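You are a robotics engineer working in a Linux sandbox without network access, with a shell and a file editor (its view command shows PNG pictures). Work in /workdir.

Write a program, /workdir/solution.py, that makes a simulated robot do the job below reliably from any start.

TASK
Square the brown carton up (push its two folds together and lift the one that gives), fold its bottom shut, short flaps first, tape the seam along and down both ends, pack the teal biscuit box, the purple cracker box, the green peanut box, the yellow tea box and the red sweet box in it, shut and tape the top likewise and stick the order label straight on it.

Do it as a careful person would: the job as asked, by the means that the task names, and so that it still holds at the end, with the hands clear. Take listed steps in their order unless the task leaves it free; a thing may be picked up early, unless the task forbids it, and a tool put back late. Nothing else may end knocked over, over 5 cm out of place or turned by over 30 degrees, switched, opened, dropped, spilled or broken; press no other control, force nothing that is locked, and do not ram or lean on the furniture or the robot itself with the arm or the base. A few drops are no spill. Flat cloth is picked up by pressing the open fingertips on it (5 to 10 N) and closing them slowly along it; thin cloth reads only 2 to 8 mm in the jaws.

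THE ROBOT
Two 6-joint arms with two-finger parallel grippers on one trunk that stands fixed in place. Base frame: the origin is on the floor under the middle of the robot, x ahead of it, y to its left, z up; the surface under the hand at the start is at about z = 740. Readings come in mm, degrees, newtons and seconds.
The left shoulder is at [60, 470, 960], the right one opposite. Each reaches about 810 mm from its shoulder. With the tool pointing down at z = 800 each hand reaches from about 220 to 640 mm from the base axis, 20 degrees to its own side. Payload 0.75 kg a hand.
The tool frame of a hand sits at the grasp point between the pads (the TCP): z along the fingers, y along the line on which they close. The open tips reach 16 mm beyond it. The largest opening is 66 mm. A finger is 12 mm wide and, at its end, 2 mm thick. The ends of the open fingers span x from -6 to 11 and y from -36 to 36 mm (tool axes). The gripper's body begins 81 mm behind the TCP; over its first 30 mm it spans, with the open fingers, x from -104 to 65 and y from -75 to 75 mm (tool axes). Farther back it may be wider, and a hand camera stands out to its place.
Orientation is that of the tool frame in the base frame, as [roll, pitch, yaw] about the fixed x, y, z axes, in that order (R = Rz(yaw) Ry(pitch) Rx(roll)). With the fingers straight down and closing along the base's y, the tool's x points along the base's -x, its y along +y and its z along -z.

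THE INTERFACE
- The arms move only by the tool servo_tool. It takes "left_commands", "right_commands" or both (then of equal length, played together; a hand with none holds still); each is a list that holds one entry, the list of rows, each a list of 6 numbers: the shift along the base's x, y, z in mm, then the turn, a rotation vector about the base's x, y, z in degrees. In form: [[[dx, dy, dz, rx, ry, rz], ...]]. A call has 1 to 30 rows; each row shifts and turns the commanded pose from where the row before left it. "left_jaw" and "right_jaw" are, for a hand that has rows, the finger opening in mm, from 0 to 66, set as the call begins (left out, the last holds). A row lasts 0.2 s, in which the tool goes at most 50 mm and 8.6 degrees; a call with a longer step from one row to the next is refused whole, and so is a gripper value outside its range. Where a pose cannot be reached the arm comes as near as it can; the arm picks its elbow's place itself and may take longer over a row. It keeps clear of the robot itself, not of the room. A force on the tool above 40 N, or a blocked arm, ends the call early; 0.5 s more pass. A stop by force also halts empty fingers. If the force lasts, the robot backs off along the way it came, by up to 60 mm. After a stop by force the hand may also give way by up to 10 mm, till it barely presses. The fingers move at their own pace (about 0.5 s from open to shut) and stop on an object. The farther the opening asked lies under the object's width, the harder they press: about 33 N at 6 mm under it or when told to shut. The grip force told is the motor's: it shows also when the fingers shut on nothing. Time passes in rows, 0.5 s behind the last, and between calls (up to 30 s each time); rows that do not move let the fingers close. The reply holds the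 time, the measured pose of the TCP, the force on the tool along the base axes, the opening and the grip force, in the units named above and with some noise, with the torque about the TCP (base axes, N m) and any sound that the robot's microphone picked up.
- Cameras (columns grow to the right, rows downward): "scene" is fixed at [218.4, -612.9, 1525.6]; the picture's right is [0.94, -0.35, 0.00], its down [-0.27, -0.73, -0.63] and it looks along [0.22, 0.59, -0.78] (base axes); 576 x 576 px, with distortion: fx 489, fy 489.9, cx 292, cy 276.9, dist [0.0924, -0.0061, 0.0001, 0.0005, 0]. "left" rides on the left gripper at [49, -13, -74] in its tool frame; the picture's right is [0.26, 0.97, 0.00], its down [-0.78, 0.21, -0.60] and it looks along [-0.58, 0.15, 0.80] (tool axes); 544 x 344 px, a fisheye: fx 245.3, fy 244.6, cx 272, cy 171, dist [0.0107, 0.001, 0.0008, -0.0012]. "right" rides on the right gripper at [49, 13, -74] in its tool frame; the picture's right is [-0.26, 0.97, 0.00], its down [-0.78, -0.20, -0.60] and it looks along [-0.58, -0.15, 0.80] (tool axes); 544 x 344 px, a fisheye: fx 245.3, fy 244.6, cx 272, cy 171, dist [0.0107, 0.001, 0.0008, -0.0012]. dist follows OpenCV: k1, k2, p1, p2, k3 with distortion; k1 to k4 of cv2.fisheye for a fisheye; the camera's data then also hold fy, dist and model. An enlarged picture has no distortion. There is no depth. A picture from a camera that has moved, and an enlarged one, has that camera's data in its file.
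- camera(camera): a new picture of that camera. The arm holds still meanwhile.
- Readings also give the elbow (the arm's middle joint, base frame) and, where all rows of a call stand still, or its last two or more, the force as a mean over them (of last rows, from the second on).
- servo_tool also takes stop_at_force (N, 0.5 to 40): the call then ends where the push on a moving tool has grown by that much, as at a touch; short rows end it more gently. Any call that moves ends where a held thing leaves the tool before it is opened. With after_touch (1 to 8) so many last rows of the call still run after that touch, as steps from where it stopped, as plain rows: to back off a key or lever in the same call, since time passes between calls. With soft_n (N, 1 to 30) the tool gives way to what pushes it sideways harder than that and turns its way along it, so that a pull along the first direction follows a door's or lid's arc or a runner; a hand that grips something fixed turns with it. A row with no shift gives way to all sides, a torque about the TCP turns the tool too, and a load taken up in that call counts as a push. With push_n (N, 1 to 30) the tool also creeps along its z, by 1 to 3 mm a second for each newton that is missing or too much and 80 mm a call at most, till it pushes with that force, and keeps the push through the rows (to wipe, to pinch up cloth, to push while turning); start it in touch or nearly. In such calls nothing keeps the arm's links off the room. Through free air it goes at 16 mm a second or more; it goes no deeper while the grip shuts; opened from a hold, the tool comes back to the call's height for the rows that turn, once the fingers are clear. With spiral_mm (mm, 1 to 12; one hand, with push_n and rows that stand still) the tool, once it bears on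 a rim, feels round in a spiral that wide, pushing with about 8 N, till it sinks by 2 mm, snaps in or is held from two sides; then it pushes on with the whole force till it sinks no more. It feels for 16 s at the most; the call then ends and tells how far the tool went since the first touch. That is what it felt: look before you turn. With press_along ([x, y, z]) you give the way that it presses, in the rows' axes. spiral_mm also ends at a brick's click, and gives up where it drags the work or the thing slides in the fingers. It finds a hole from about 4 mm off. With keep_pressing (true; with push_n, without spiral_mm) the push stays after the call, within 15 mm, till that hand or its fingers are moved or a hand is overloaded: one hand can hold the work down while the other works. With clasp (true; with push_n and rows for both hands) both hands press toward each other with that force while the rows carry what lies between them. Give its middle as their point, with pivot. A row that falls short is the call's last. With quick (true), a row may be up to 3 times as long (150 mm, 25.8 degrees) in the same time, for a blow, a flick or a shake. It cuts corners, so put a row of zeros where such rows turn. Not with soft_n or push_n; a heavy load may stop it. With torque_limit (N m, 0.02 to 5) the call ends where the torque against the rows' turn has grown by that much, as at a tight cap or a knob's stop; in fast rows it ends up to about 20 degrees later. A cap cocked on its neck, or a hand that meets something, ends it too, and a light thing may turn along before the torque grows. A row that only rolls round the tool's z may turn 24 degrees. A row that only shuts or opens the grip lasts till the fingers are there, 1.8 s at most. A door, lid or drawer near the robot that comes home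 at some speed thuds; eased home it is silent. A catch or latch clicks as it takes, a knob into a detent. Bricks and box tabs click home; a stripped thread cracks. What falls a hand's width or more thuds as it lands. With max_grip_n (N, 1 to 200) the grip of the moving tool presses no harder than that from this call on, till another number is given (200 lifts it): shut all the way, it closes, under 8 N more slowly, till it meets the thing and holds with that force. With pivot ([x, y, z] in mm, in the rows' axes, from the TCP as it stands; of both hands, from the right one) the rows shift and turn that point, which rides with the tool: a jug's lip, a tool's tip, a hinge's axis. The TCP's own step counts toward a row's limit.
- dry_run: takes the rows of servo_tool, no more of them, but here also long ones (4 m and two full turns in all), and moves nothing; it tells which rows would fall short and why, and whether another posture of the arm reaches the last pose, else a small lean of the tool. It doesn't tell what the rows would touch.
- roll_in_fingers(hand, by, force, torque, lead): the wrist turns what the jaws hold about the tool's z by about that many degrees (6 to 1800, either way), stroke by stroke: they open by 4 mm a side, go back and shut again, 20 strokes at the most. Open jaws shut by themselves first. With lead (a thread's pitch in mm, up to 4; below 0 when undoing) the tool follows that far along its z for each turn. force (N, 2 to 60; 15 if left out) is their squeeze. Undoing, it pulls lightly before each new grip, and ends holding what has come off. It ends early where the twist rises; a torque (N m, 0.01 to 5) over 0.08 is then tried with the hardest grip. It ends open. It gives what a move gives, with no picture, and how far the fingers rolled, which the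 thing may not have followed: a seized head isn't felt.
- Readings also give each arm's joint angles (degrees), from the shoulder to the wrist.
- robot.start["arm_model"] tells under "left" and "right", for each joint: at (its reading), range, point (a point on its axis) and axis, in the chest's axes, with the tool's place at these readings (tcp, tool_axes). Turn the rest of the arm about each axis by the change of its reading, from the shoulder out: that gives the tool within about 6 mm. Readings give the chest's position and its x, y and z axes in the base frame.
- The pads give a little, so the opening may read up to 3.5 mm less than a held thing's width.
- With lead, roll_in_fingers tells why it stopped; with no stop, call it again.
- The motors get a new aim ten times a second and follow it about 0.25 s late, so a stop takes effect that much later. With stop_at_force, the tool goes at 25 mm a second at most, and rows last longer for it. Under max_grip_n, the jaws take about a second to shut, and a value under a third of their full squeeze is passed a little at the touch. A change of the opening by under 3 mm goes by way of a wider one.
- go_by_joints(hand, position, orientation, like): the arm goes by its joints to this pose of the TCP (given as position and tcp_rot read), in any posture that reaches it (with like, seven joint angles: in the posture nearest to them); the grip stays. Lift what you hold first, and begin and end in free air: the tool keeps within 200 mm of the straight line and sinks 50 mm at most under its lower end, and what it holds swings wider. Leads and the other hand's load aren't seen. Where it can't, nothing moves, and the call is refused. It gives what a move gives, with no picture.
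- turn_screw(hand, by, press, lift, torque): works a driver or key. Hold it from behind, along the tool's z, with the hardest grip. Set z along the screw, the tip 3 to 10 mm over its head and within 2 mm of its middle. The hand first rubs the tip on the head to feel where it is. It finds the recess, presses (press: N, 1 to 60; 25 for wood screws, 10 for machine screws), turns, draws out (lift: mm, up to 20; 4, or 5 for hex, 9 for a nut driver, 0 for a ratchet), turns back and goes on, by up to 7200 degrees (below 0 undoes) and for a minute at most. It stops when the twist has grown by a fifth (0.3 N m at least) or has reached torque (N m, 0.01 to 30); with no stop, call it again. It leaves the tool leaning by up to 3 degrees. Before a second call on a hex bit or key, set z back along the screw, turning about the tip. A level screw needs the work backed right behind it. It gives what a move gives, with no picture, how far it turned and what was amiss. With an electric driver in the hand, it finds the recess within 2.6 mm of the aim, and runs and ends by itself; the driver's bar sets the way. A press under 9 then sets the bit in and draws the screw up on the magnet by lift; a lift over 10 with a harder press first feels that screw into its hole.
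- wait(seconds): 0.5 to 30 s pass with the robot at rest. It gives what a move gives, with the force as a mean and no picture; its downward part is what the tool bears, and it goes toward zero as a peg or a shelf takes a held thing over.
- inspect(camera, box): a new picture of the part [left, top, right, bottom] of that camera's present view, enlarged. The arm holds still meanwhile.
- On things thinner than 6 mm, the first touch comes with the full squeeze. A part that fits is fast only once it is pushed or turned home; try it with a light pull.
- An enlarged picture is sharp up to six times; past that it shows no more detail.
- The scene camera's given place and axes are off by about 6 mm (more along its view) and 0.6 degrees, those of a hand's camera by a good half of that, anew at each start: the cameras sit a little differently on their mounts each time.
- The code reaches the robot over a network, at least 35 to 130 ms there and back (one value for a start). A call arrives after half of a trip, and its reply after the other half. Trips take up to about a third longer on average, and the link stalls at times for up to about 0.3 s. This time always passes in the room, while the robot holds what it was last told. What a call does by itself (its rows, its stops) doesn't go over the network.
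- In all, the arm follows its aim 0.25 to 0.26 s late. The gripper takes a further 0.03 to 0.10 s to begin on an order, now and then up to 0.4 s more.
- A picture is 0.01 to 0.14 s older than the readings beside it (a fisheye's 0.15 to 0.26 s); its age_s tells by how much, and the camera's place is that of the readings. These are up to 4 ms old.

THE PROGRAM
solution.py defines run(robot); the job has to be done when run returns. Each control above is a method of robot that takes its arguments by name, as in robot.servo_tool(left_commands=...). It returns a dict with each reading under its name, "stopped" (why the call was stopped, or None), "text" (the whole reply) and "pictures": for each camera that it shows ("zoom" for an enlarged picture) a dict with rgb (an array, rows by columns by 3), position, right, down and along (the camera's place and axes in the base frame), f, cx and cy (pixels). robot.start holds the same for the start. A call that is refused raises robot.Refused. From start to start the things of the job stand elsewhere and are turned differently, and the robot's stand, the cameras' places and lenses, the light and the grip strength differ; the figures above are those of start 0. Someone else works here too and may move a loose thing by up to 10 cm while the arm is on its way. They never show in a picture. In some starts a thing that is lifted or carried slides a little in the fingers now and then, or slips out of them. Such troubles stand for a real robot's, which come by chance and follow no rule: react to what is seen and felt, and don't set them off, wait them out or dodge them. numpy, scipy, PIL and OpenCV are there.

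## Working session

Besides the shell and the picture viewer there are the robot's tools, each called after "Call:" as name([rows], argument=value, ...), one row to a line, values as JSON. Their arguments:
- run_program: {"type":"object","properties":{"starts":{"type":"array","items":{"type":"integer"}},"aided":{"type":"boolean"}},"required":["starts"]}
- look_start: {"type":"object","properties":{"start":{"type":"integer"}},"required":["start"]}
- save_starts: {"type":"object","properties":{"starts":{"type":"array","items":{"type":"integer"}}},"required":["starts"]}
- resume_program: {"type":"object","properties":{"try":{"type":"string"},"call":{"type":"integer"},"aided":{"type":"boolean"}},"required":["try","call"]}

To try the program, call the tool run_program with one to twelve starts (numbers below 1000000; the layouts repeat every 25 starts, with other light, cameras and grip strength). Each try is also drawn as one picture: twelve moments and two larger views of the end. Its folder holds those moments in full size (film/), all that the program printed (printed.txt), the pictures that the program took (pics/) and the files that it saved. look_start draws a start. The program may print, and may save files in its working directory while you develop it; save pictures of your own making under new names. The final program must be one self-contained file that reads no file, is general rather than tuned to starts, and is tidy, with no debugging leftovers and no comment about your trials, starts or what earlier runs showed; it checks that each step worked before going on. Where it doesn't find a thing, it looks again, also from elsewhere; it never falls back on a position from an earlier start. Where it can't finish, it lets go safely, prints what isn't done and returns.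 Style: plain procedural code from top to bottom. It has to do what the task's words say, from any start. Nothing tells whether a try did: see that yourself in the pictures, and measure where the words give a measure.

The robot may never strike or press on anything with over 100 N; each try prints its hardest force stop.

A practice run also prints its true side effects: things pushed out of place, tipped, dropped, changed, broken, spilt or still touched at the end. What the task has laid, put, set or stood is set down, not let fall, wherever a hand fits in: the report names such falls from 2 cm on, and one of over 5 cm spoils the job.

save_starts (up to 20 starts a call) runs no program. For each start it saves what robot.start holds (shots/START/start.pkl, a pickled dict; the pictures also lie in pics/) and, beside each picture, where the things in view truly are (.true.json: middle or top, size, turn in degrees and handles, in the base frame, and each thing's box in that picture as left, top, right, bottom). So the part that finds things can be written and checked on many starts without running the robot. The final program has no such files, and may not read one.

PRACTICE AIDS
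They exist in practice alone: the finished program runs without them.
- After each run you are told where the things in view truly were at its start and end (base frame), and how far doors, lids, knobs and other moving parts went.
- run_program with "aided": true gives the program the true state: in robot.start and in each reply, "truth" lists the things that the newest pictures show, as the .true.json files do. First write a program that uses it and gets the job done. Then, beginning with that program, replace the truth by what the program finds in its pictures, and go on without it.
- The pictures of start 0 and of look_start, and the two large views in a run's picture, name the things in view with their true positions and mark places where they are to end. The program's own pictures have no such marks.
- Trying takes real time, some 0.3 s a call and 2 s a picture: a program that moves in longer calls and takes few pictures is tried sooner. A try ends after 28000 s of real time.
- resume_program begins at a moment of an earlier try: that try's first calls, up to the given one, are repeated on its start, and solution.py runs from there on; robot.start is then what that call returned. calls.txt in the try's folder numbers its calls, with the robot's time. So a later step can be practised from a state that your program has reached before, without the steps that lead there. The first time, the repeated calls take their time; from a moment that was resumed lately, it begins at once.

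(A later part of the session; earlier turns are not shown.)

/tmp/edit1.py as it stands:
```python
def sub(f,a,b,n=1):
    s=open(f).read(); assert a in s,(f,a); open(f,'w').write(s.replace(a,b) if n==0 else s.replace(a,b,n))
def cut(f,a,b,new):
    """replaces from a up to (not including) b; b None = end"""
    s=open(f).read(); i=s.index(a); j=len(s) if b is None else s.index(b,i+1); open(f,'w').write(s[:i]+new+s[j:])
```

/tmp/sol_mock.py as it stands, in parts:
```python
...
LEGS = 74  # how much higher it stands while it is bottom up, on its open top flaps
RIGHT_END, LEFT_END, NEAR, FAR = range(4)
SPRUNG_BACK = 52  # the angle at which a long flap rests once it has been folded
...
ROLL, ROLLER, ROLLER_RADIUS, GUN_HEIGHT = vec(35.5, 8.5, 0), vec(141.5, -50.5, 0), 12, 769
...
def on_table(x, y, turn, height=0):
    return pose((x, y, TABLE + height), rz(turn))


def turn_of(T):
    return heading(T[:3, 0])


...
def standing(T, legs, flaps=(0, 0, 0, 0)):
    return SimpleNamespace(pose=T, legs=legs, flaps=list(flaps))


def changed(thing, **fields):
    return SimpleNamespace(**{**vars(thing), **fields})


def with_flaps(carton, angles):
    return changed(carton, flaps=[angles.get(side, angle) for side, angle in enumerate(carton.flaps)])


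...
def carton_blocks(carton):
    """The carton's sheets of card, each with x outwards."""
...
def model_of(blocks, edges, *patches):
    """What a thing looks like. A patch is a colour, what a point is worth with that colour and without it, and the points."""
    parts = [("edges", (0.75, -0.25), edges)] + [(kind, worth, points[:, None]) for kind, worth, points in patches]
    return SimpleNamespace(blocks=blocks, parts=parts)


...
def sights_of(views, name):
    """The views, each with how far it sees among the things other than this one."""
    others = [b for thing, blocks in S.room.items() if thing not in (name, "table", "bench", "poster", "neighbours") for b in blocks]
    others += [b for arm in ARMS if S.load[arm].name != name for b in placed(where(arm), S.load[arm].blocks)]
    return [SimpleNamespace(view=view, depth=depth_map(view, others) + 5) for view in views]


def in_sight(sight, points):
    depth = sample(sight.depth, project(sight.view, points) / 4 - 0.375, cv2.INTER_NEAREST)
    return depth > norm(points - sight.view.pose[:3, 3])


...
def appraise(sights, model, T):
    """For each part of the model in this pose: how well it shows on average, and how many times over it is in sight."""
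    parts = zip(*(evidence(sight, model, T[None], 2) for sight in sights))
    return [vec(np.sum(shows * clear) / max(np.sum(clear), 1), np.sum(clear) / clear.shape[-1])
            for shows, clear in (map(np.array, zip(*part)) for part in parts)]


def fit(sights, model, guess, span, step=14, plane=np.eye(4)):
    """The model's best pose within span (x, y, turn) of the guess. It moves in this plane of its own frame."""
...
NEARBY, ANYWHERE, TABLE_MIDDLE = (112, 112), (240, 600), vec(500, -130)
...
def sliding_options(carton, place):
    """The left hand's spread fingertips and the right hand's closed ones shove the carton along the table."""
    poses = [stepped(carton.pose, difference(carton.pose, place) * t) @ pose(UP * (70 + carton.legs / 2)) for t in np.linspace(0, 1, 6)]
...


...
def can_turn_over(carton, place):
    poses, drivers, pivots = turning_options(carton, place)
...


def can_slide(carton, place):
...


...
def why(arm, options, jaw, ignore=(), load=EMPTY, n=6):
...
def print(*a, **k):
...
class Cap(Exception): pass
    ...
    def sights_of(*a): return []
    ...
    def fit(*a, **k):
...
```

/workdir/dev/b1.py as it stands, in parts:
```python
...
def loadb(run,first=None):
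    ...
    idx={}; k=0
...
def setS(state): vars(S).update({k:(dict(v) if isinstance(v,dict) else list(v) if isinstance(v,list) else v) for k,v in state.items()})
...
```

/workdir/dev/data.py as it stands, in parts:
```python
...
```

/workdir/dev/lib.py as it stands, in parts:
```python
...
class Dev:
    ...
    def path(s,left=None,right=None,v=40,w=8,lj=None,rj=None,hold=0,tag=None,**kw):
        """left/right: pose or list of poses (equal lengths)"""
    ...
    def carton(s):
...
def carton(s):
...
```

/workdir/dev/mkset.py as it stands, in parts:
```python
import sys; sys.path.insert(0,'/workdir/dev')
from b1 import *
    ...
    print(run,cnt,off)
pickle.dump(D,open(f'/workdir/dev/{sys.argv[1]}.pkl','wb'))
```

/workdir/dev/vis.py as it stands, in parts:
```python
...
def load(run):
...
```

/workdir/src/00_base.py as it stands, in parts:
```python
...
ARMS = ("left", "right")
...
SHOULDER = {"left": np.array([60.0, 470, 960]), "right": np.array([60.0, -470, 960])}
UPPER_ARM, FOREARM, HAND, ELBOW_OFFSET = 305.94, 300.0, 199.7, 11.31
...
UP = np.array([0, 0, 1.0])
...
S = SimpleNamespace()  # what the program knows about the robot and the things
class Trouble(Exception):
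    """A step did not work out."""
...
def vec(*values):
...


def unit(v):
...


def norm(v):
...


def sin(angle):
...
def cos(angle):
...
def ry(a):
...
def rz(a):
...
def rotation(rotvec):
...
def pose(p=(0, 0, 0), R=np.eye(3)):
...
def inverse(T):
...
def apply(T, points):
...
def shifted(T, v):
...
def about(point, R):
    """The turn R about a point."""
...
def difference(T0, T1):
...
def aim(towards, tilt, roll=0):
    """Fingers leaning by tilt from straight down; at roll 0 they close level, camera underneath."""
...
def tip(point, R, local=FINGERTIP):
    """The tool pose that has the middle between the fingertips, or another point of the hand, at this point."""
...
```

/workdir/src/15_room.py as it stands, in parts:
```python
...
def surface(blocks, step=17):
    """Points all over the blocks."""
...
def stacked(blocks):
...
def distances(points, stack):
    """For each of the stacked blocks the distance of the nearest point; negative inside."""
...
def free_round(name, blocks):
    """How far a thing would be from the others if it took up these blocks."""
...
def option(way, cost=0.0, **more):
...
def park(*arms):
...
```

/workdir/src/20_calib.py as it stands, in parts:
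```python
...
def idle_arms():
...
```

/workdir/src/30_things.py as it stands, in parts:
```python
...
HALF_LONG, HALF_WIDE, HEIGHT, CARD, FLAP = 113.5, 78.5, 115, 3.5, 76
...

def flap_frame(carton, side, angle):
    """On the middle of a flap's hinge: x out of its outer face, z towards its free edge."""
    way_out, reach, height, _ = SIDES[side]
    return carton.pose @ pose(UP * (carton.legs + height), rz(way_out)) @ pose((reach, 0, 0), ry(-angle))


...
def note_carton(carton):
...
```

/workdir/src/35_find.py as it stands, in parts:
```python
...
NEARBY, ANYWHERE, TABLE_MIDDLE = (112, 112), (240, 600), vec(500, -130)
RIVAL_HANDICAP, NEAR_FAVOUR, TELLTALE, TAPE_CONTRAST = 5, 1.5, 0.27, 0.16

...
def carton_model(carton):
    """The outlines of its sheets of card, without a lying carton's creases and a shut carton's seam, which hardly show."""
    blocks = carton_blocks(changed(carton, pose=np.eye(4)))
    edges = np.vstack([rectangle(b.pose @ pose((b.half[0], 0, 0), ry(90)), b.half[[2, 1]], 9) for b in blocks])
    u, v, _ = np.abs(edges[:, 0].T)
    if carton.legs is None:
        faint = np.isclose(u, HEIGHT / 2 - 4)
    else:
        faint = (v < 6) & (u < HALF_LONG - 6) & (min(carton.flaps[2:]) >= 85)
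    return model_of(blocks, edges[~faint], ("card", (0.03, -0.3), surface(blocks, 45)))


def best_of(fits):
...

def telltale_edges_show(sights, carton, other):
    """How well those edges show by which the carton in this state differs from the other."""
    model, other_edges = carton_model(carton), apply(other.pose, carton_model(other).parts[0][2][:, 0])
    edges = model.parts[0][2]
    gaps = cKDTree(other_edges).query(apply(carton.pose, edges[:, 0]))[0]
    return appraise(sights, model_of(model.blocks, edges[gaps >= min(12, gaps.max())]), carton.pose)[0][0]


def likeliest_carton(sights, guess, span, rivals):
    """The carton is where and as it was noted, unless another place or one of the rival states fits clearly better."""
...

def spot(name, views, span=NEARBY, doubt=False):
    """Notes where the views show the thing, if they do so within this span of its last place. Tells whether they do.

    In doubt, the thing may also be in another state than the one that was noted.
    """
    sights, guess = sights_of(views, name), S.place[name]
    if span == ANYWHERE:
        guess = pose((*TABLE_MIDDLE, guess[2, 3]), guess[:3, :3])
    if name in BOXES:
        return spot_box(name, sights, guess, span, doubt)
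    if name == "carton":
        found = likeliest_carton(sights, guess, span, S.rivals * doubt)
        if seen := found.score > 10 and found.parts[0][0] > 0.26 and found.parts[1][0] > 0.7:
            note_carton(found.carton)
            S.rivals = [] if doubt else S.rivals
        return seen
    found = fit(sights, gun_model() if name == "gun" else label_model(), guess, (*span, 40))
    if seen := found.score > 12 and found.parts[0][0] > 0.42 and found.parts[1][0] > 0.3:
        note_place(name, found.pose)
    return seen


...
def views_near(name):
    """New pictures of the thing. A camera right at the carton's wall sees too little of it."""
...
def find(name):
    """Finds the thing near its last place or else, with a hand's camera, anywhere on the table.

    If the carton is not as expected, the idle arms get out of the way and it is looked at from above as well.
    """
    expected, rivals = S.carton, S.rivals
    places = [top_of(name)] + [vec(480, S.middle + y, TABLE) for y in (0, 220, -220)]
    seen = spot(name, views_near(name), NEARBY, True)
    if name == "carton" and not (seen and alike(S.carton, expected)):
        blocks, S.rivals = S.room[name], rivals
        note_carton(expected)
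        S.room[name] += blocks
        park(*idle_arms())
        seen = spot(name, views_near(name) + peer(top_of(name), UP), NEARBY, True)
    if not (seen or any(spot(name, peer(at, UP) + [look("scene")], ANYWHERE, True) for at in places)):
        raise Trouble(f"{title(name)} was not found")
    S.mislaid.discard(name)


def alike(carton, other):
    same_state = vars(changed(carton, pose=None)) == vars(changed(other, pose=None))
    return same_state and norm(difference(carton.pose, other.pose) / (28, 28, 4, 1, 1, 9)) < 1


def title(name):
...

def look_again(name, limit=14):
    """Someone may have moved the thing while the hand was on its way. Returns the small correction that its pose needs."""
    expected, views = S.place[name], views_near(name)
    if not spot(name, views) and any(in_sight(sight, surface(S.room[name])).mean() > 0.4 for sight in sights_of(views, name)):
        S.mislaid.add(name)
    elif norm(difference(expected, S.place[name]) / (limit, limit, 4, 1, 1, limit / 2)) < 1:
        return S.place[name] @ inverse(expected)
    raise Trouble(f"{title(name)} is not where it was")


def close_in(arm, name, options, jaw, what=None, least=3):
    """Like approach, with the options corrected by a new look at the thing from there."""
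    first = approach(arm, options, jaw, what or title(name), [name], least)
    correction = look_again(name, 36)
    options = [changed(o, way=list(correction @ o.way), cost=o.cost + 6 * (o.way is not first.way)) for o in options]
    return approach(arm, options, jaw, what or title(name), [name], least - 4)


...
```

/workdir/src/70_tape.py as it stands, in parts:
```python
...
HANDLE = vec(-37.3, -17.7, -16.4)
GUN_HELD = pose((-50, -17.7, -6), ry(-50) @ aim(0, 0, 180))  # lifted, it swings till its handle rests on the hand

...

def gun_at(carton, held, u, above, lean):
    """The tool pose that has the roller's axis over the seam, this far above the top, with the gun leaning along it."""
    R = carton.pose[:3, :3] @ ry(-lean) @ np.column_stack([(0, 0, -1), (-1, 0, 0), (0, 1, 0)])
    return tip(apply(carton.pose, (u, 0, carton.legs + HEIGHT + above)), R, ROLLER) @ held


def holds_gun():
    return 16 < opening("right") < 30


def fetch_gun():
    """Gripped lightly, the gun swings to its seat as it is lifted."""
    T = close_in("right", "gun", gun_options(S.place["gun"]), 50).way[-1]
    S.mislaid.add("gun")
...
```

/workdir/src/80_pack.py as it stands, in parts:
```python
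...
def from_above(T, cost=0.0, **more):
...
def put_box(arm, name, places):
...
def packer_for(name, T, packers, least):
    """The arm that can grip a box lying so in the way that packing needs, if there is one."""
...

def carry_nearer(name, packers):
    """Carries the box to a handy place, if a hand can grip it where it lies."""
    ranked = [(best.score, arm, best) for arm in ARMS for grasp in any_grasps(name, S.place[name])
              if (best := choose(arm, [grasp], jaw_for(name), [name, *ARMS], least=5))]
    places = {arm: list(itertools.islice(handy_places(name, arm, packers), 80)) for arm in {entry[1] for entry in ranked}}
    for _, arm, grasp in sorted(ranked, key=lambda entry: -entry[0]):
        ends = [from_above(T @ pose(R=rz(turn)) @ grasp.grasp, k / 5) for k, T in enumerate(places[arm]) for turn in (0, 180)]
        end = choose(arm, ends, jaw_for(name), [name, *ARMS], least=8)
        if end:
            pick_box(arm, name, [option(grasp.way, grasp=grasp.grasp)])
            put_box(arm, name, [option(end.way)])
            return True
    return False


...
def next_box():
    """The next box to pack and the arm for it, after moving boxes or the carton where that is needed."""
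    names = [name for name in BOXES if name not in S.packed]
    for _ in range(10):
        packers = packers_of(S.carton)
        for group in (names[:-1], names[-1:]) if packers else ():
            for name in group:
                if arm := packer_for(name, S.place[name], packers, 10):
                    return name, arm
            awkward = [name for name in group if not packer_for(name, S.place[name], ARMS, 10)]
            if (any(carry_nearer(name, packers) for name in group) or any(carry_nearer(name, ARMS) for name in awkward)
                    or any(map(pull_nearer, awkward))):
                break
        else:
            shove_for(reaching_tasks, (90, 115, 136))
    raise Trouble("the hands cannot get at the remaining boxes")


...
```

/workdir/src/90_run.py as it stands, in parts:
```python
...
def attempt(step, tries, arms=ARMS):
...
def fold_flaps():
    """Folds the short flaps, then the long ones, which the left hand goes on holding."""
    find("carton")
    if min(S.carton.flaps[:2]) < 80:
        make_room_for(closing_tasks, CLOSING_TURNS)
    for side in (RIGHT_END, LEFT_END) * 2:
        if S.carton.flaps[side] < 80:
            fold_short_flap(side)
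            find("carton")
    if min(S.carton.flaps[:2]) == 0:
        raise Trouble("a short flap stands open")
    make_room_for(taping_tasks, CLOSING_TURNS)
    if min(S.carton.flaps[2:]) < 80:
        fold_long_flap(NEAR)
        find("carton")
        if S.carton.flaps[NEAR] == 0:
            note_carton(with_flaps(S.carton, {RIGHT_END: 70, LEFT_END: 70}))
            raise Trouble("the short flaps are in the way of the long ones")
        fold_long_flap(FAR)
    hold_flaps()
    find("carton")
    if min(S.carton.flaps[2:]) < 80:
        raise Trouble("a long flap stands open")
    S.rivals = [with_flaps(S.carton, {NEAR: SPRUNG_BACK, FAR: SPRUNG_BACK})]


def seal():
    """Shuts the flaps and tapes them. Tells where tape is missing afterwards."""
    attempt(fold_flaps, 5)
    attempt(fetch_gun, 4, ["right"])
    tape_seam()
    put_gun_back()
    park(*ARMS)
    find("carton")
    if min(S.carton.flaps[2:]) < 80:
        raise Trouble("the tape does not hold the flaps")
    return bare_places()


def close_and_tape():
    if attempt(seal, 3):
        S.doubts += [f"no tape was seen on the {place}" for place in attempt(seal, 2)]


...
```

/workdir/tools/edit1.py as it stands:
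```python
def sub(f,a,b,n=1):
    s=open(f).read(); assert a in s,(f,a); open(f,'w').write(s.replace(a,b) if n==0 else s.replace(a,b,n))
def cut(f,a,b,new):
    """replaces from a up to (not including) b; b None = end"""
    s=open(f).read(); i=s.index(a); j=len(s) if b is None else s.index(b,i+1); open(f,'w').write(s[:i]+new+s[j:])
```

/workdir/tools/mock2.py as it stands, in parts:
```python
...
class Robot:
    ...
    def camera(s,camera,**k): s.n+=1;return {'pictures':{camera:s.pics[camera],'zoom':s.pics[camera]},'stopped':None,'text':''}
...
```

```bash
cd /workdir && cat > dev/ctest.py <<'EOF'
import sys; sys.path.insert(0,'/workdir/dev')
from b1 import *
import collections
D=pickle.load(open(f'/workdir/dev/{sys.argv[1]}.pkl','rb'))[int(sys.argv[2])::int(sys.argv[3])]
rng=np.random.default_rng(0); C=collections.Counter()
def nominal(c):
    if c.legs is None: return changed(c,angle=2 if c.angle<8 else 90 if c.angle>80 else c.angle)
    f=[0 if a<20 else 90 if a>72 else (45 if k<2 else SPRUNG_BACK) for k,a in enumerate(c.flaps)]
    return changed(c,flaps=f)
def alts(c):
    if c.legs is None: return [changed(c,angle=a) for a in (2,45,90) if abs(a-c.angle)>30]
    f=c.flaps
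    if min(f[2:])>80: return [with_flaps(c,{NEAR:SPRUNG_BACK,FAR:SPRUNG_BACK})]
    if f[NEAR]>0 and f[FAR]>0: return [changed(c,flaps=[90]*4)]
    if f[NEAR]>0: return [with_flaps(c,{NEAR:0})]
    if f[LEFT_END]>0: return [with_flaps(c,{LEFT_END:a}) for a in (0,45,90) if a!=f[LEFT_END]]
    if f[RIGHT_END]>0: return [with_flaps(c,{RIGHT_END:a}) for a in (0,45,90) if a!=f[RIGHT_END]]
    return [with_flaps(c,{RIGHT_END:90})]+([changed(c,legs=LEGS,flaps=[90]*4)] if c.legs==0 else [])
def same(a,b): return a.legs==b.legs and (abs(a.angle-b.angle)<16 if a.legs is None else a.flaps==b.flaps)
def off(a,b): return norm((a.pose-b.pose)[:2,3])
for d in D:
    setS(d['state']); c=nominal(d['true']); 
    V=[v for v in d['views'] if distances(v.pose[None,:3,3],stacked(carton_blocks(c))).min()>70]
    if not V: continue
    si=sights_of(V,'carton'); tag=f"{d['run'][-3:]}:{d['n']} {''.join(v.camera[0] for v in V)} {c.legs} {c.angle if c.legs is None else c.flaps}"
    A=alts(c)
    S.carton=changed(c,pose=shifted(c.pose,(*rng.normal(0,4,2),0))); f=likeliest_carton(si,S.carton.pose,NEARBY,A); C['n']+=1
    seen=f.score>10 and f.parts[0][0]>0.26 and f.parts[1][0]>0.7
    if not seen: C['unseen']+=1; print('unseen',tag,round(f.score),np.round(f.parts[0],2),np.round(f.parts[1],2))
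    elif not same(f.carton,c): C['falsestate']+=1; print('FALSE STATE',tag,vars(changed(f.carton,pose=None)))
    elif off(f.carton,c)>14: C['falseplace']+=1; print('FALSE PLACE',tag,round(off(f.carton,c)))
    a=rng.uniform(0,360); r=rng.uniform(35,100); S.carton=changed(c,pose=shifted(c.pose,(r*cos(a),r*sin(a),0)))
    f=likeliest_carton(si,S.carton.pose,NEARBY,[])
    if seen and off(f.carton,c)>14: C['missedmove']+=1; print('missed move',tag,round(r),round(off(f.carton,c)),round(f.score),np.round(f.parts[0],2))
    S.carton=A[0]; f=likeliest_carton(si,S.carton.pose,NEARBY,[c]+A[1:])
    if seen and not same(f.carton,c): C['missedstate']+=1; print('missed state',tag,'noted',A[0].angle if c.legs is None else (A[0].legs,A[0].flaps),round(f.score),np.round(f.parts[0],2))
print(C)
EOF
export OMP_NUM_THREADS=1 OPENBLAS_NUM_THREADS=1; (timeout 550 python3 dev/ctest.py cset2 0 1 > /tmp/c2.txt 2>&1 &) ; timeout 550 python3 dev/ctest.py cset 0 2 > /tmp/c1.txt 2>&1; sleep 5; cat /tmp/c1.txt /tmp/c2.txt | cut -c1-150
```

```text
missed state 100:141 sl 74 [90, 90, 52, 90] noted (74, [90, 90, 90, 90]) 64 [0.4 0.6]
missed state 100:169 sl 74 [90, 90, 90, 90] noted (74, [90, 90, 52, 52]) 21 [0.3 0.5]
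missed state 100:238 slr 74 [90, 90, 90, 90] noted (74, [90, 90, 52, 52]) 90 [0.4 0.8]
missed state 100:300 sr 0 [0, 0, 0, 0] noted (0, [90, 0, 0, 0]) 89 [0.5 0.6]
missed state 101:140 sr 74 [90, 0, 0, 0] noted (74, [0, 0, 0, 0]) 104 [0.5 0.7]
missed state 101:167 s 74 [90, 90, 0, 0] noted (74, [90, 0, 0, 0]) 86 [0.5 0.6]
missed state 102:84 sr 74 [0, 0, 0, 0] noted (74, [90, 0, 0, 0]) 106 [0.5 0.6]
missed state 102:104 sr 74 [90, 0, 0, 0] noted (74, [0, 0, 0, 0]) 94 [0.5 0.6]
missed state 102:118 s 74 [90, 0, 0, 0] noted (74, [0, 0, 0, 0]) 58 [0.5 0.3]
missed state 102:134 sr 74 [90, 90, 0, 0] noted (74, [90, 0, 0, 0]) 74 [0.4 0.6]
missed move 102:144 s 74 [90, 90, 52, 0] 88 96 43 [0.5 0.4]
missed state 102:157 sl 74 [90, 90, 52, 90] noted (74, [90, 90, 90, 90]) 70 [0.5 0.5]
missed state 106:103 sr 74 [90, 0, 0, 0] noted (74, [0, 0, 0, 0]) 115 [0.5 0.7]
missed state 106:141 sl 74 [90, 90, 90, 90] noted (74, [90, 90, 52, 52]) 87 [0.5 0.7]
missed state 106:234 sr 74 [90, 90, 90, 90] noted (74, [90, 90, 52, 52]) 74 [0.4 0.7]
missed state 106:444 s 0 [0, 0, 0, 0] noted (0, [90, 0, 0, 0]) 71 [0.5 0.5]
missed state 106:507 sr 0 [0, 0, 0, 0] noted (0, [90, 0, 0, 0]) 64 [0.4 0.6]
FALSE STATE 106:564 slr 0 [0, 0, 0, 0] {'pose': None, 'legs': 0, 'flaps': [90, 0, 0, 0]}
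missed move 106:564 slr 0 [0, 0, 0, 0] 56 69 71 [0.4 0.7]
missed state 106:564 slr 0 [0, 0, 0, 0] noted (0, [90, 0, 0, 0]) 61 [0.4 0.6]
missed state 106:649 sl 0 [90, 90, 52, 90] noted (0, [90, 90, 90, 90]) 98 [0.5 0.7]
missed state 106:770 sr 0 [90, 90, 90, 90] noted (0, [90, 90, 52, 52]) 142 [0.6 0.8]
missed state 108:127 s 74 [90, 90, 0, 0] noted (74, [90, 0, 0, 0]) 60 [0.5 0.5]
FALSE PLACE 108:511 slr 0 [0, 0, 0, 90] 20
missed move 108:511 slr 0 [0, 0, 0, 90] 72 20 60 [0.4 0.8]
missed state 109:130 s 74 [90, 90, 0, 0] noted (74, [90, 0, 0, 0]) 61 [0.5 0.4]
missed state 109:221 s 74 [90, 90, 90, 90] noted (74, [90, 90, 52, 52]) 96 [0.5 0.6]
FALSE STATE 109:232 s 74 [90, 90, 90, 90] {'pose': None, 'legs': 74, 'flaps': [90, 90, 52, 52]}
missed state 109:232 s 74 [90, 90, 90, 90] noted (74, [90, 90, 52, 52]) 86 [0.5 0.5]
missed state 109:245 sr 74 [90, 90, 90, 90] noted (74, [90, 90, 52, 52]) 116 [0.5 0.8]
missed state 111:158 sl 74 [90, 90, 90, 90] noted (74, [90, 90, 52, 52]) 29 [0.3 0.7]
missed state 111:198 sl 74 [90, 90, 90, 90] noted (74, [90, 90, 52, 52]) -5 [0.2 0.7]
missed state 118:103 sr 74 [90, 0, 0, 0] noted (74, [0, 0, 0, 0]) 49 [0.4 0.7]
missed state 118:257 s 0 [0, 0, 0, 0] noted (0, [90, 0, 0, 0]) 33 [0.3 0.6]
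missed state 119:123 sr 74 [90, 0, 0, 0] noted (74, [0, 0, 0, 0]) 98 [0.5 0.7]
missed state 119:138 sr 74 [90, 90, 0, 0] noted (74, [90, 0, 0, 0]) 100 [0.5 0.7]
missed state 119:161 sl 74 [90, 90, 90, 90] noted (74, [90, 90, 52, 52]) 38 [0.4 0.5]
missed state 119:255 sl 74 [90, 90, 90, 90] noted (74, [90, 90, 52, 52]) 49 [0.4 0.7]
missed state 119:560 sr 0 [90, 90, 0, 0] noted (0, [90, 0, 0, 0]) 150 [0.5 0.9]
missed state 123:108 sr None 90 noted 2 57 [0.4 0.9]
missed state 123:143 s 74 [90, 0, 0, 0] noted (74, [0, 0, 0, 0]) 87 [0.5 0.6]
missed state 123:159 sr 74 [90, 90, 0, 0] noted (74, [90, 0, 0, 0]) 67 [0.4 0.7]
missed state 123:169 s 74 [90, 90, 52, 0] noted (74, [90, 90, 0, 0]) 78 [0.4 0.6]
missed state 123:183 sl 74 [90, 90, 90, 90] noted (74, [90, 90, 52, 52]) 53 [0.4 0.6]
missed state 123:285 slr 74 [90, 90, 90, 90] noted (74, [90, 90, 52, 52]) 41 [0.4 0.6]
missed state 123:338 sr 0 [0, 0, 0, 0] noted (0, [90, 0, 0, 0]) 53 [0.4 0.6]
missed state 123:537 sr 0 [0, 0, 0, 0] noted (0, [90, 0, 0, 0]) 108 [0.5 0.7]
Counter({'n': 132, 'missedstate': 41, 'missedmove': 3, 'falsestate': 2, 'falseplace': 1})
missed move 104:84 s 74 [0, 0, 0, 0] 62 19 58 [0.4 0.5]
missed move 104:96 s 74 [90, 0, 0, 0] 77 76 22 [0.4 0.3]
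missed state 104:96 s 74 [90, 0, 0, 0] noted (74, [0, 0, 0, 0]) 40 [0.5 0.3]
missed state 104:98 s 74 [90, 0, 0, 0] noted (74, [0, 0, 0, 0]) 42 [0.4 0.3]
missed state 104:104 s 74 [90, 0, 0, 0] noted (74, [0, 0, 0, 0]) 65 [0.5 0.5]
missed state 104:106 s 74 [90, 0, 0, 0] noted (74, [0, 0, 0, 0]) 39 [0.4 0.3]
missed move 104:143 s 74 [90, 90, 0, 0] 51 25 33 [0.3 0.5]
missed state 104:143 s 74 [90, 90, 0, 0] noted (74, [90, 0, 0, 0]) 42 [0.5 0.3]
missed move 104:149 s 74 [90, 90, 52, 0] 45 99 2 [0.3 0.3]
missed state 104:149 s 74 [90, 90, 52, 0] noted (74, [90, 90, 0, 0]) 30 [0.5 0.2]
FALSE PLACE 104:156 s 74 [90, 90, 52, 0] 123
missed move 104:156 s 74 [90, 90, 52, 0] 38 123 14 [0.3 0.5]
missed state 104:156 s 74 [90, 90, 52, 0] noted (74, [90, 90, 0, 0]) 18 [0.3 0.7]
missed state 104:158 s 74 [90, 90, 52, 0] noted (74, [90, 90, 0, 0]) 46 [0.5 0.3]
missed state 104:167 sl 74 [90, 90, 52, 90] noted (74, [90, 90, 90, 90]) 49 [0.4 0.4]
missed move 104:175 s 74 [90, 90, 90, 90] 95 136 39 [0.5 0.4]
missed state 104:175 s 74 [90, 90, 90, 90] noted (74, [90, 90, 52, 52]) 31 [0.5 0.2]
missed state 104:197 s 74 [90, 90, 90, 90] noted (74, [90, 90, 52, 52]) 37 [0.4 0.4]
missed move 105:82 s 74 [0, 0, 0, 0] 98 23 56 [0.5 0.4]
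missed state 105:82 s 74 [0, 0, 0, 0] noted (74, [90, 0, 0, 0]) 55 [0.5 0.3]
missed state 105:96 sr 74 [90, 0, 0, 0] noted (74, [0, 0, 0, 0]) 45 [0.5 0.3]
missed state 105:98 s 74 [90, 0, 0, 0] noted (74, [0, 0, 0, 0]) 42 [0.4 0.3]
missed move 105:116 s 74 [90, 90, 0, 0] 96 60 15 [0.3 0.4]
missed move 105:122 s 74 [90, 90, 52, 0] 37 62 13 [0.3 0.3]
missed state 105:122 s 74 [90, 90, 52, 0] noted (74, [90, 90, 0, 0]) 31 [0.4 0.3]
missed state 105:126 s 74 [90, 90, 52, 0] noted (74, [90, 90, 0, 0]) 37 [0.5 0.3]
missed state 105:135 sl 74 [90, 90, 52, 90] noted (74, [90, 90, 90, 90]) 42 [0.4 0.5]
missed state 105:164 sl 74 [90, 90, 90, 90] noted (74, [90, 90, 52, 52]) 35 [0.3 0.7]
missed state 105:233 slr 74 [90, 90, 90, 90] noted (74, [90, 90, 52, 52]) 43 [0.3 0.8]
missed move 105:245 s 0 [0, 0, 0, 0] 88 62 13 [0.3 0.6]
missed move 105:258 sl 0 [0, 0, 0, 0] 71 61 9 [0.3 0.6]
missed state 105:258 sl 0 [0, 0, 0, 0] noted (0, [90, 0, 0, 0]) 54 [0.5 0.6]
missed state 105:450 s 0 [0, 0, 0, 0] noted (0, [90, 0, 0, 0]) 45 [0.5 0.3]
missed state 105:494 s 0 [90, 90, 52, 0] noted (0, [90, 90, 0, 0]) 68 [0.6 0.3]
missed state 105:504 s 0 [90, 90, 52, 0] noted (0, [90, 90, 0, 0]) 43 [0.4 0.4]
missed state 105:510 s 0 [90, 90, 52, 0] noted (0, [90, 90, 0, 0]) 32 [0.4 0.3]
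missed state 105:530 s 0 [90, 90, 52, 0] noted (0, [90, 90, 0, 0]) 33 [0.4 0.3]
missed state 105:534 s 0 [90, 90, 52, 0] noted (0, [90, 90, 0, 0]) 68 [0.6 0.3]
missed move 105:544 s 0 [90, 90, 52, 0] 56 49 -1 [0.2 0.5]
missed state 105:544 s 0 [90, 90, 52, 0] noted (0, [90, 90, 0, 0]) 48 [0.5 0.4]
missed state 105:587 s 0 [90, 90, 52, 0] noted (0, [90, 90, 0, 0]) 54 [0.5 0.4]
missed state 105:593 s 0 [90, 90, 52, 0] noted (0, [90, 90, 0, 0]) 38 [0.5 0.3]
missed state 105:597 s 0 [90, 90, 52, 0] noted (0, [90, 90, 0, 0]) 42 [0.5 0.3]
missed move 105:606 sl 0 [90, 90, 90, 90] 92 65 1 [0.2 0.4]
missed state 105:606 sl 0 [90, 90, 90, 90] noted (0, [90, 90, 52, 52]) 25 [0.3 0.5]
missed state 105:630 sl 0 [90, 90, 90, 90] noted (0, [90, 90, 52, 52]) 31 [0.3 0.7]
missed move 105:694 s 0 [90, 90, 90, 90] 79 189 23 [0.3 0.7]
missed move 105:700 s 0 [90, 90, 90, 90] 68 46 5 [0.3 0.2]
missed state 105:700 s 0 [90, 90, 90, 90] noted (0, [90, 90, 52, 52]) 38 [0.5 0.3]
missed move 105:709 s 0 [90, 90, 90, 90] 48 115 11 [0.3 0.4]
missed state 105:709 s 0 [90, 90, 90, 90] noted (0, [90, 90, 52, 52]) 40 [0.5 0.3]
missed move 105:718 sl 0 [90, 90, 90, 90] 47 70 -3 [0.2 0.4]
missed state 105:718 sl 0 [90, 90, 90, 90] noted (0, [90, 90, 52, 52]) 17 [0.3 0.5]
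missed state 107:97 sr 74 [90, 0, 0, 0] noted (74, [0, 0, 0, 0]) 91 [0.5 0.5]
missed state 107:99 s 74 [90, 0, 0, 0] noted (74, [0, 0, 0, 0]) 101 [0.5 0.6]
missed state 107:113 sr 74 [90, 90, 0, 0] noted (74, [90, 0, 0, 0]) 107 [0.5 0.7]
missed state 107:117 s 74 [90, 90, 0, 0] noted (74, [90, 0, 0, 0]) 68 [0.5 0.4]
missed state 107:123 s 74 [90, 90, 52, 0] noted (74, [90, 90, 0, 0]) 86 [0.5 0.5]
missed state 107:156 s 74 [90, 90, 52, 52] noted (74, [90, 90, 90, 90]) 78 [0.5 0.4]
FALSE PLACE 107:599 slr 0 [0, 0, 0, 0] 15
missed move 107:599 slr 0 [0, 0, 0, 0] 61 14 92 [0.4 1. ]
missed state 107:612 sr 0 [0, 0, 0, 0] noted (0, [90, 0, 0, 0]) 130 [0.5 1. ]
missed state 107:632 s 0 [90, 0, 0, 0] noted (0, [0, 0, 0, 0]) 63 [0.4 0.6]
missed state 107:673 s 0 [90, 90, 0, 0] noted (0, [90, 0, 0, 0]) 67 [0.5 0.4]
missed state 107:679 s 0 [90, 90, 52, 0] noted (0, [90, 90, 0, 0]) 68 [0.5 0.5]
missed state 107:692 sl 0 [90, 90, 90, 90] noted (0, [90, 90, 52, 52]) 54 [0.4 0.6]
missed state 107:760 sr 0 [90, 90, 90, 90] noted (0, [90, 90, 52, 52]) 99 [0.5 0.8]
missed move 107:767 sl 0 [90, 90, 90, 90] 99 55 39 [0.4 0.4]
missed state 107:767 sl 0 [90, 90, 90, 90] noted (0, [90, 90, 52, 52]) 24 [0.4 0.5]
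missed state 107:777 s 0 [90, 90, 90, 90] noted (0, [90, 90, 52, 52]) 75 [0.4 0.6]
missed state 107:783 slr 0 [90, 90, 90, 90] noted (0, [90, 90, 52, 52]) 125 [0.4 1.2]
missed state 107:874 s 0 [90, 90, 90, 90] noted (0, [90, 90, 52, 52]) 49 [0.4 0.4]
FALSE STATE 107:881 s 0 [90, 90, 90, 90] {'pose': None, 'legs': 0, 'flaps': [90, 90, 52, 52]}
missed state 107:881 s 0 [90, 90, 90, 90] noted (0, [90, 90, 52, 52]) 72 [0.5 0.5]
FALSE STATE 107:885 s 0 [90, 90, 90, 90] {'pose': None, 'legs': 0, 'flaps': [90, 90, 52, 52]}
missed state 107:885 s 0 [90, 90, 90, 90] noted (0, [90, 90, 52, 52]) 80 [0.5 0.5]
missed state 110:100 s 74 [90, 0, 0, 0] noted (74, [0, 0, 0, 0]) 109 [0.5 0.6]
missed state 110:118 s 74 [90, 90, 0, 0] noted (74, [90, 0, 0, 0]) 100 [0.5 0.7]
missed state 110:142 sl 74 [90, 90, 90, 90] noted (74, [90, 90, 52, 52]) 42 [0.4 0.5]
missed state 110:149 sl 74 [90, 90, 90, 90] noted (74, [90, 90, 52, 52]) 45 [0.4 0.6]
missed state 110:256 s 0 [0, 0, 0, 0] noted (0, [90, 0, 0, 0]) 101 [0.5 0.7]
missed state 110:269 sl 0 [0, 0, 0, 0] noted (0, [90, 0, 0, 0]) 50 [0.4 0.5]
missed state 110:304 sl 0 [0, 0, 0, 0] noted (0, [90, 0, 0, 0]) 48 [0.4 0.5]
missed state 110:398 s 0 [0, 0, 0, 0] noted (0, [90, 0, 0, 0]) 100 [0.5 0.7]
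missed move 110:409 slr 0 [0, 0, 0, 0] 85 161 60 [0.4 0.8]
missed state 110:409 slr 0 [0, 0, 0, 0] noted (0, [90, 0, 0, 0]) 79 [0.4 0.8]
missed state 110:422 s 0 [0, 0, 0, 0] noted (0, [90, 0, 0, 0]) 102 [0.5 0.7]
missed state 110:453 s 0 [90, 90, 0, 0] noted (0, [90, 0, 0, 0]) 108 [0.5 0.7]
missed state 110:576 sl 0 [90, 90, 90, 90] noted (0, [90, 90, 52, 52]) 80 [0.4 0.8]
Counter({'n': 145, 'missedstate': 65, 'missedmove': 20, 'falseplace': 2, 'falsestate': 2})
```

```bash
cd /workdir && cat > dev/ctest2.py <<'EOF'
import sys; sys.path.insert(0,'/workdir/dev')
from b1 import *
src=open('/workdir/dev/ctest.py').read(); exec(src[src.index('def nominal'):src.index('for d in D:')])
D=pickle.load(open(f'/workdir/dev/{sys.argv[1]}.pkl','rb')); out=[]
for d in D:
    setS(d['state']); c=nominal(d['true'])
    V=[v for v in d['views'] if distances(v.pose[None,:3,3],stacked(carton_blocks(c))).min()>70]
    if not V: continue
    si=sights_of(V,'carton')
    def F(c):
        f=fit(si,carton_model(c),c.pose,(10,10,2),5); return changed(c,pose=f.pose),f.score
    t,st=F(c)
    A=alts(c)
    if c.legs is not None and c.flaps[RIGHT_END]>0 and c.flaps[LEFT_END]==0: A.append(with_flaps(c,{LEFT_END:90}))
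    if c.legs is not None and c.flaps[LEFT_END]>0 and c.flaps[NEAR]==0: A.append(with_flaps(c,{NEAR:52}))
    for a in A:
        a,sa=F(changed(a,pose=t.pose))
        out.append((f"{d['run'][-3:]}:{d['n']} {''.join(v.camera[0] for v in V)}",str(c.angle//30 if c.legs is None else c.flaps),str(a.angle if a.legs is None else a.flaps)+('L' if a.legs!=c.legs else ''),st,sa,telltale_edges_show(si,t,a),telltale_edges_show(si,a,t)))
pickle.dump(out,open(f'/tmp/{sys.argv[1]}_out.pkl','wb'))
EOF
export OMP_NUM_THREADS=1 OPENBLAS_NUM_THREADS=1; (timeout 550 python3 dev/ctest2.py cset2 &) ; timeout 550 python3 dev/ctest2.py cset; python3 - <<'EOF'
import pickle,collections,numpy as np
O=pickle.load(open('/tmp/cset_out.pkl','rb'))+pickle.load(open('/tmp/cset2_out.pkl','rb'))
G=collections.defaultdict(list)
for o in O: G[o[1],o[2]].append(o)
for k,v in sorted(G.items()):
    a=np.array([o[3:] for o in v]); d=a[:,0]-a[:,1]
    print('true',k[0],'alt',k[1],'n',len(v),'diff',np.percentile(d,[0,10,50]).round(),'own true',np.percentile(a[:,2],[0,10,50]).round(2),'own alt',np.percentile(a[:,3],[50,90,100]).round(2), 'alt wins:',[(o[0],round(o[3]-o[4]),round(o[6],2)) for o in v if o[3]-o[4]<-5][:8])
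EOF
```

```text
true 0 alt 45 n 31 diff [ 55.  78. 109.] own true [0.47 0.49 0.55] own alt [0.12 0.19 0.26] alt wins: []
true 0 alt 90 n 31 diff [ 56.  74. 120.] own true [0.44 0.48 0.54] own alt [0.11 0.19 0.28] alt wins: []
true 3 alt 2 n 27 diff [ 27.  81. 118.] own true [0.44 0.5  0.56] own alt [0.09 0.23 0.47] alt wins: []
true 3 alt 45 n 27 diff [ 66.  81. 128.] own true [0.49 0.5  0.56] own alt [0.1  0.17 0.2 ] alt wins: []
true [0, 0, 0, 0] alt [90, 0, 0, 0] n 79 diff [-53.  -3.   8.] own true [0.15 0.29 0.48] own alt [0.01 0.4  0.64] alt wins: [('106:497 sr', -8, np.float64(0.63)), ('106:564 slr', -7, np.float64(0.57)), ('106:586 slr', -6, np.float64(0.64)), ('105:437 slr', -53, np.float64(0.36)), ('107:588 s', -7, np.float64(0.19)), ('107:612 sr', -6, np.float64(0.22))]
true [0, 0, 0, 0] alt [90, 90, 90, 90]L n 50 diff [-28.  -4.  14.] own true [0.02 0.07 0.28] own alt [0.02 0.24 0.39] alt wins: [('108:436 sr', -10, np.float64(0.0)), ('108:445 sr', -10, np.float64(0.0)), ('105:437 slr', -28, np.float64(0.3))]
true [0, 0, 0, 52] alt [90, 0, 0, 52] n 2 diff [11. 13. 20.] own true [0.54 0.54 0.56] own alt [0.29 0.31 0.32] alt wins: []
true [0, 0, 0, 52] alt [90, 90, 90, 90]L n 2 diff [17. 18. 25.] own true [0.15 0.15 0.17] own alt [0.02 0.03 0.03] alt wins: []
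true [0, 0, 0, 90] alt [90, 0, 0, 90] n 6 diff [10. 12. 16.] own true [0.47 0.48 0.53] own alt [0.03 0.31 0.42] alt wins: []
true [0, 0, 0, 90] alt [90, 90, 90, 90]L n 6 diff [23. 29. 46.] own true [0.25 0.28 0.37] own alt [0.02 0.05 0.07] alt wins: []
true [90, 0, 0, 0] alt [0, 0, 0, 0] n 41 diff [-5. -0.  5.] own true [0.   0.   0.47] own alt [0.03 0.12 0.22] alt wins: [('101:140 sr', -5, np.float64(0.03))]
true [90, 0, 0, 0] alt [45, 0, 0, 0] n 41 diff [-5. -2.  5.] own true [0.   0.   0.49] own alt [0.02 0.21 0.69] alt wins: []
true [90, 0, 0, 0] alt [90, 90, 0, 0] n 41 diff [ 1.  3. 10.] own true [0.   0.   0.45] own alt [0.01 0.1  0.45] alt wins: []
true [90, 90, 0, 0] alt [90, 0, 0, 0] n 46 diff [-6. -0.  7.] own true [0.   0.   0.36] own alt [0.01 0.05 0.3 ] alt wins: [('119:142 s', -6, np.float64(0.01))]
true [90, 90, 0, 0] alt [90, 45, 0, 0] n 46 diff [-2. -0.  5.] own true [0.   0.   0.36] own alt [0.01 0.23 0.48] alt wins: []
true [90, 90, 0, 0] alt [90, 90, 52, 0] n 46 diff [ 5.  8. 16.] own true [0.13 0.34 0.47] own alt [0.05 0.12 0.21] alt wins: []
true [90, 90, 52, 0] alt [90, 90, 0, 0] n 45 diff [-1.  2.  9.] own true [0.03 0.23 0.39] own alt [0.07 0.17 0.25] alt wins: []
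true [90, 90, 52, 52] alt [90, 90, 90, 90] n 9 diff [ 4.  6. 16.] own true [0.41 0.43 0.49] own alt [0.04 0.65 0.75] alt wins: []
true [90, 90, 52, 90] alt [90, 90, 90, 90] n 6 diff [-15.  -8.   2.] own true [0.13 0.23 0.35] own alt [0.46 0.65 0.72] alt wins: [('106:649 sl', -15, np.float64(0.0))]
true [90, 90, 90, 90] alt [90, 90, 52, 52] n 116 diff [-9.  7. 26.] own true [0.   0.   0.42] own alt [0.11 0.25 0.33] alt wins: [('109:232 s', -9, np.float64(0.32)), ('107:881 s', -5, np.float64(0.28)), ('107:885 s', -7, np.float64(0.29))]
```

```bash
cd /workdir && cat > /tmp/e2.py <<'EOF'
exec(open('/workdir/tools/edit1.py').read())
f='src/35_find.py'
cut(f,'def telltale_edges_show','def spot(','''def flaps_stand_out(sights, carton):
    """Whether the edges that rise above the carton's top show well. The edges of tape look much like those of gaping flaps."""
    model = carton_model(carton)
    edges = model.parts[0][2]
    raised = model_of(model.blocks, edges[edges[:, 0, 2] > carton.legs + HEIGHT + 12])
    return appraise(sights, raised, carton.pose)[0][0] > 0.37


def likeliest_carton(sights, guess, span, rivals):
    """The carton is where and as it was noted, unless another place or one of the rival states fits clearly better."""
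    def fitted(carton, span=None, handicap=RIVAL_HANDICAP):
        model = carton_model(carton)
        found = fit(sights, model, fit(sights, model, carton.pose, (*span, 30)).pose if span else carton.pose, (10, 10, 2), 5)
        return changed(found, carton=changed(carton, pose=found.pose), score=found.score - handicap)

    near, far = (fitted(changed(S.carton, pose=guess), within, 0) for within in (None, span))
    stays = NEAR_FAVOUR * near.score > far.score and norm((near.pose - far.pose)[:3, 3]) > 25
    best = noted = near if stays else best_of([near, far])
    for other in rivals:
        if other.legs is None or other.legs != best.carton.legs or other.flaps == S.carton.flaps:
            best = best_of([best, fitted(changed(other, pose=shifted(other.pose, (guess - S.carton.pose)[:3, 3])), span)])
        elif (found := fitted(changed(other, pose=best.pose))).score > best.score:
            best = found if not is_shut(S.carton) or flaps_stand_out(sights, found.carton) else best
    for change in (8, 4, 2) if best is not noted and best.carton.legs is None else ():
        best = best_of([best] + [fitted(changed(best.carton, angle=a)) for a in best.carton.angle + vec(-change, change) if a >= 7])
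    return best


''')
sub(f,'RIVAL_HANDICAP, NEAR_FAVOUR, TELLTALE, TAPE_CONTRAST = 5, 1.5, 0.27, 0.16','RIVAL_HANDICAP, NEAR_FAVOUR, TAPE_CONTRAST = 5, 1.5, 0.16')
sub(f,'(min(carton.flaps[2:]) >= 85)','is_shut(carton)')
sub(f,'''        blocks, S.rivals = S.room[name], rivals
        note_carton(expected)
        S.room[name] += blocks
        park(*idle_arms())
''','''        S.rivals = rivals
        fall_back_on(expected)
        park(*idle_arms())
''')
sub(f,'''def alike(carton''','''def fall_back_on(expected):
    """Till a better look, the carton is as expected, but the arms also keep clear of where it seemed to be."""
    blocks = S.room["carton"]
    note_carton(expected)
    S.room["carton"] += blocks
    S.mislaid.add("carton")


def alike(carton''')
cut(f,'def look_again','def close_in','''def look_again(name, limit=14):
    """Someone may have moved the thing while the hand was on its way. Returns the small correction that its pose needs."""
    expected, carton, views = S.place[name], S.carton, views_near(name)
    if not spot(name, views) and any(in_sight(sight, surface(S.room[name])).mean() > 0.4 for sight in sights_of(views, name)):
        S.mislaid.add(name)
    elif norm(difference(expected, S.place[name]) / (limit, limit, 4, 1, 1, limit / 2)) < 1:
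        return S.place[name] @ inverse(expected)
    elif name == "carton":
        fall_back_on(carton)
    raise Trouble(f"{title(name)} is not where it was")


''')
f='src/30_things.py'
sub(f,'''def flap_frame''','''def is_shut(carton):
    return carton.legs is not None and min(carton.flaps) > 80


def flap_frame''')
f='src/90_run.py'
sub(f,'min(S.carton.flaps[2:]) < 80','not is_shut(S.carton)',0)
EOF
python3 /tmp/e2.py; grep -n "is_shut" src/*.py; sed -i 's/print(.missed state.*$/pass/' dev/ctest.py; export OMP_NUM_THREADS=1 OPENBLAS_NUM_THREADS=1; (timeout 550 python3 dev/ctest.py cset2 0 1 > /tmp/c2.txt 2>&1 &) ; timeout 550 python3 dev/ctest.py cset 1 2 > /tmp/c1.txt 2>&1; sleep 15; cat /tmp/c1.txt /tmp/c2.txt | grep -v "missed move" | cut -c1-150
```

```text
src/30_things.py:48:def is_shut(carton):
src/35_find.py:42:        faint = (v < 6) & (u < HALF_LONG - 6) & is_shut(carton)
src/35_find.py:85:            best = found if not is_shut(S.carton) or flaps_stand_out(sights, found.carton) else best
src/90_run.py:76:    if not is_shut(S.carton):
src/90_run.py:85:    if not is_shut(S.carton):
src/90_run.py:98:    if not is_shut(S.carton):
FALSE STATE 101:142 s 74 [90, 0, 0, 0] {'pose': None, 'legs': 74, 'flaps': [0, 0, 0, 0]}
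FALSE STATE 106:497 sr 0 [0, 0, 0, 0] {'pose': None, 'legs': 0, 'flaps': [90, 0, 0, 0]}
FALSE PLACE 106:520 slr 0 [0, 0, 0, 0] 111
FALSE STATE 111:139 s 74 [90, 90, 0, 0] {'pose': None, 'legs': 74, 'flaps': [90, 0, 0, 0]}
Counter({'n': 131, 'missedstate': 26, 'falsestate': 3, 'missedmove': 3, 'falseplace': 1})
FALSE PLACE 104:156 s 74 [90, 90, 52, 0] 123
FALSE PLACE 107:599 slr 0 [0, 0, 0, 0] 15
Counter({'n': 145, 'missedstate': 44, 'missedmove': 20, 'falseplace': 2})
```

```bash
cd /workdir && cat > /tmp/e3.py <<'EOF'
exec(open('/workdir/tools/edit1.py').read())
f='src/70_tape.py'
sub(f,'GUN_HELD = pose((-50, -17.7, -6), ry(-50) @ aim(0, 0, 180))','GUN_HELD = pose((-51, -17.7, -8.8), ry(-51.6) @ aim(0, 0, 180))')
cut(f,'def gun_at','def holds_gun','''def gun_at(carton, held, u, above, lean):
    """The tool pose that has the roller's axis over the seam, this far above the top, with the gun leaning along it."""
    R = carton.pose[:3, :3] @ ry(-lean) @ np.column_stack([(0, 0, -1), (-1, 0, 0), (0, 1, 0)])
    roller = apply(carton.pose, (u, 0, carton.legs + HEIGHT + above))
    T = tip(roller, R, ROLLER) @ held
    for _ in range(0 if held is GUN_HELD else 12):  # where it sits otherwise than planned, the gun may have to be a little askew
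        wrist = apply(T, (0, 0, -HAND))
        if norm(wrist - SHOULDER["right"]) > UPPER_ARM + FOREARM - 9:
            T = about(roller, rotation(unit(np.cross(wrist - roller, SHOULDER["right"] - wrist)) / 2)) @ T
    return T


''')
f='src/80_pack.py'
sub(f,'''def carry_nearer(name, packers):
    """Carries the box to a handy place, if a hand can grip it where it lies."""''','''def on_end(name):
    return S.sizes[name][2] > S.sizes[name][0]


def carry_nearer(name, packers):
    """Lays the box in a handy place, if a hand can grip it where it is."""''')
sub(f,'''    for _, arm, grasp in sorted(ranked, key=lambda entry: -entry[0]):
        ends = [from_above(T @ pose(R=rz(turn)) @ grasp.grasp, k / 5) for k, T in enumerate(places[arm]) for turn in (0, 180)]
''','''    sink, tips = ((S.sizes[name][2] - S.sizes[name][0]) / 2, (-90, 90)) if on_end(name) else (0, (0,))
    layings = [pose(-UP * sink, rz(turn) @ ry(over)) for turn in (0, 180) for over in tips]
    for _, arm, grasp in sorted(ranked, key=lambda entry: -entry[0]):
        ends = [from_above(T @ laying @ grasp.grasp, k / 5) for k, T in enumerate(places[arm]) for laying in layings]
''')
sub(f,'''            put_box(arm, name, [option(end.way)])
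''','''            put_box(arm, name, [option(end.way)])
            if on_end(name):
                find(name)
''')
sub(f,'if arm := packer_for(name, S.place[name], packers, 10):','if not on_end(name) and (arm := packer_for(name, S.place[name], packers, 10)):')
sub(f,'if not packer_for(name, S.place[name], ARMS, 10)]','if on_end(name) or not packer_for(name, S.place[name], ARMS, 10)]')
f='src/90_run.py'
sub(f,'attempt(fold_flaps, 5)','attempt(fold_flaps, 6)')
sub(f,'attempt(seal, 3)','attempt(seal, 4)')
EOF
python3 /tmp/e3.py; cat > /tmp/t6.py <<'EOF'
import sys; sys.path.insert(0,'/workdir/dev')
from b1 import *
R=loadb('080_start104'); setS(R.log[-2][3]); S.reading=[e[2] for e in R.log if 'left_position' in e[2]][-1]
print(S.carton.pose[:2,3],turn_of(S.carton.pose),S.carton.flaps,S.place['gun'][:2,3],turn_of(S.place['gun']), S.leftmost)
c=S.carton
t=time.time()
for x in (375,395,415,435):
  row=''
  for y in range(-270,131,20):
    s=''
    for turn in (90,110,130,142):
        p=standing(on_table(x,y,turn),LEGS,[90]*4)
        ok=free_round('carton',carton_blocks(p))>15
        s+='.' if not ok else ('B' if can_slide(c,p.pose) else 't') if can_turn_over(p,p.pose) else 'o'
    row+=s+' '
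  print(x,row)
print(time.time()-t)
po,dr,pi=sliding_options(c,on_table(415,-30,142)); why('left',dr,60,['carton']); why('right',pi,0,['carton'])
EOF
timeout 500 python3 /tmp/t6.py
```

```text
[383.8 -64.2] 150.94289615000983 [90, 90, 90, 90] [ 475.5 -263.9] 2.8677571811434803 381.42022549035886
375 .... .... .... .... .... .... .... .... ..oo Booo Booo Booo Booo Booo Booo Booo Booo Booo Booo B... .... 
395 .... .... .... .... .... .... .... .... ..o. .Boo BBoo BBoo BBoo Booo Booo Booo Booo Booo Booo Bo.. .... 
415 .... .... .... .... .... .... .... .... .... .Bo. BBoB BBoB BBoB BBoB BBoo BBoo BBoo BBoo BBoo BB.. .... 
435 .... .... .... .... .... .... .... .... .... .... BBo. BBoB BBoB BBoB BBoo BBoo BBoo BBoo BBoo BB.. .... 
51.36128115653992
    0: ease 36 q [ 64  18  98 -44  23  61]..[ 76  27 112 -41  37  78] 
    1: ease 29 q [ 66  17 102 -70  19  90]..[ 78  27 117 -60  36  95] 
    2: ease 36 q [  67   18  106 -105   23  113]..[ 80  28 122 -78  38 126] 
    3: ease 42 q [ 69  21 110  52 -45 -47]..[ 83  30 126  84 -35 -29] bench 10
    0: ease 18 q [18 52 60 60 73  3]..[21 54 67 65 84  8] 
    1: ease 15 q [  17   55   60   68   78 -122]..[  19   58   67   74   88 -118] 
    2: ease 14 q [ 17  55  59  68  78 -61]..[ 19  58  66  74  89 -57] 
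    3: ease 14 q [17 56 59 68 78 -2]..[19 58 66 74 89  2] gun 11
    5: ease 14 q [  25   52   42 -146  -91   10]..[  27   56   52 -144  -83   20] 
    7: ease 11 q [  22   59   38   47   87 -113]..[  24   62   47   49   98 -104] 
```

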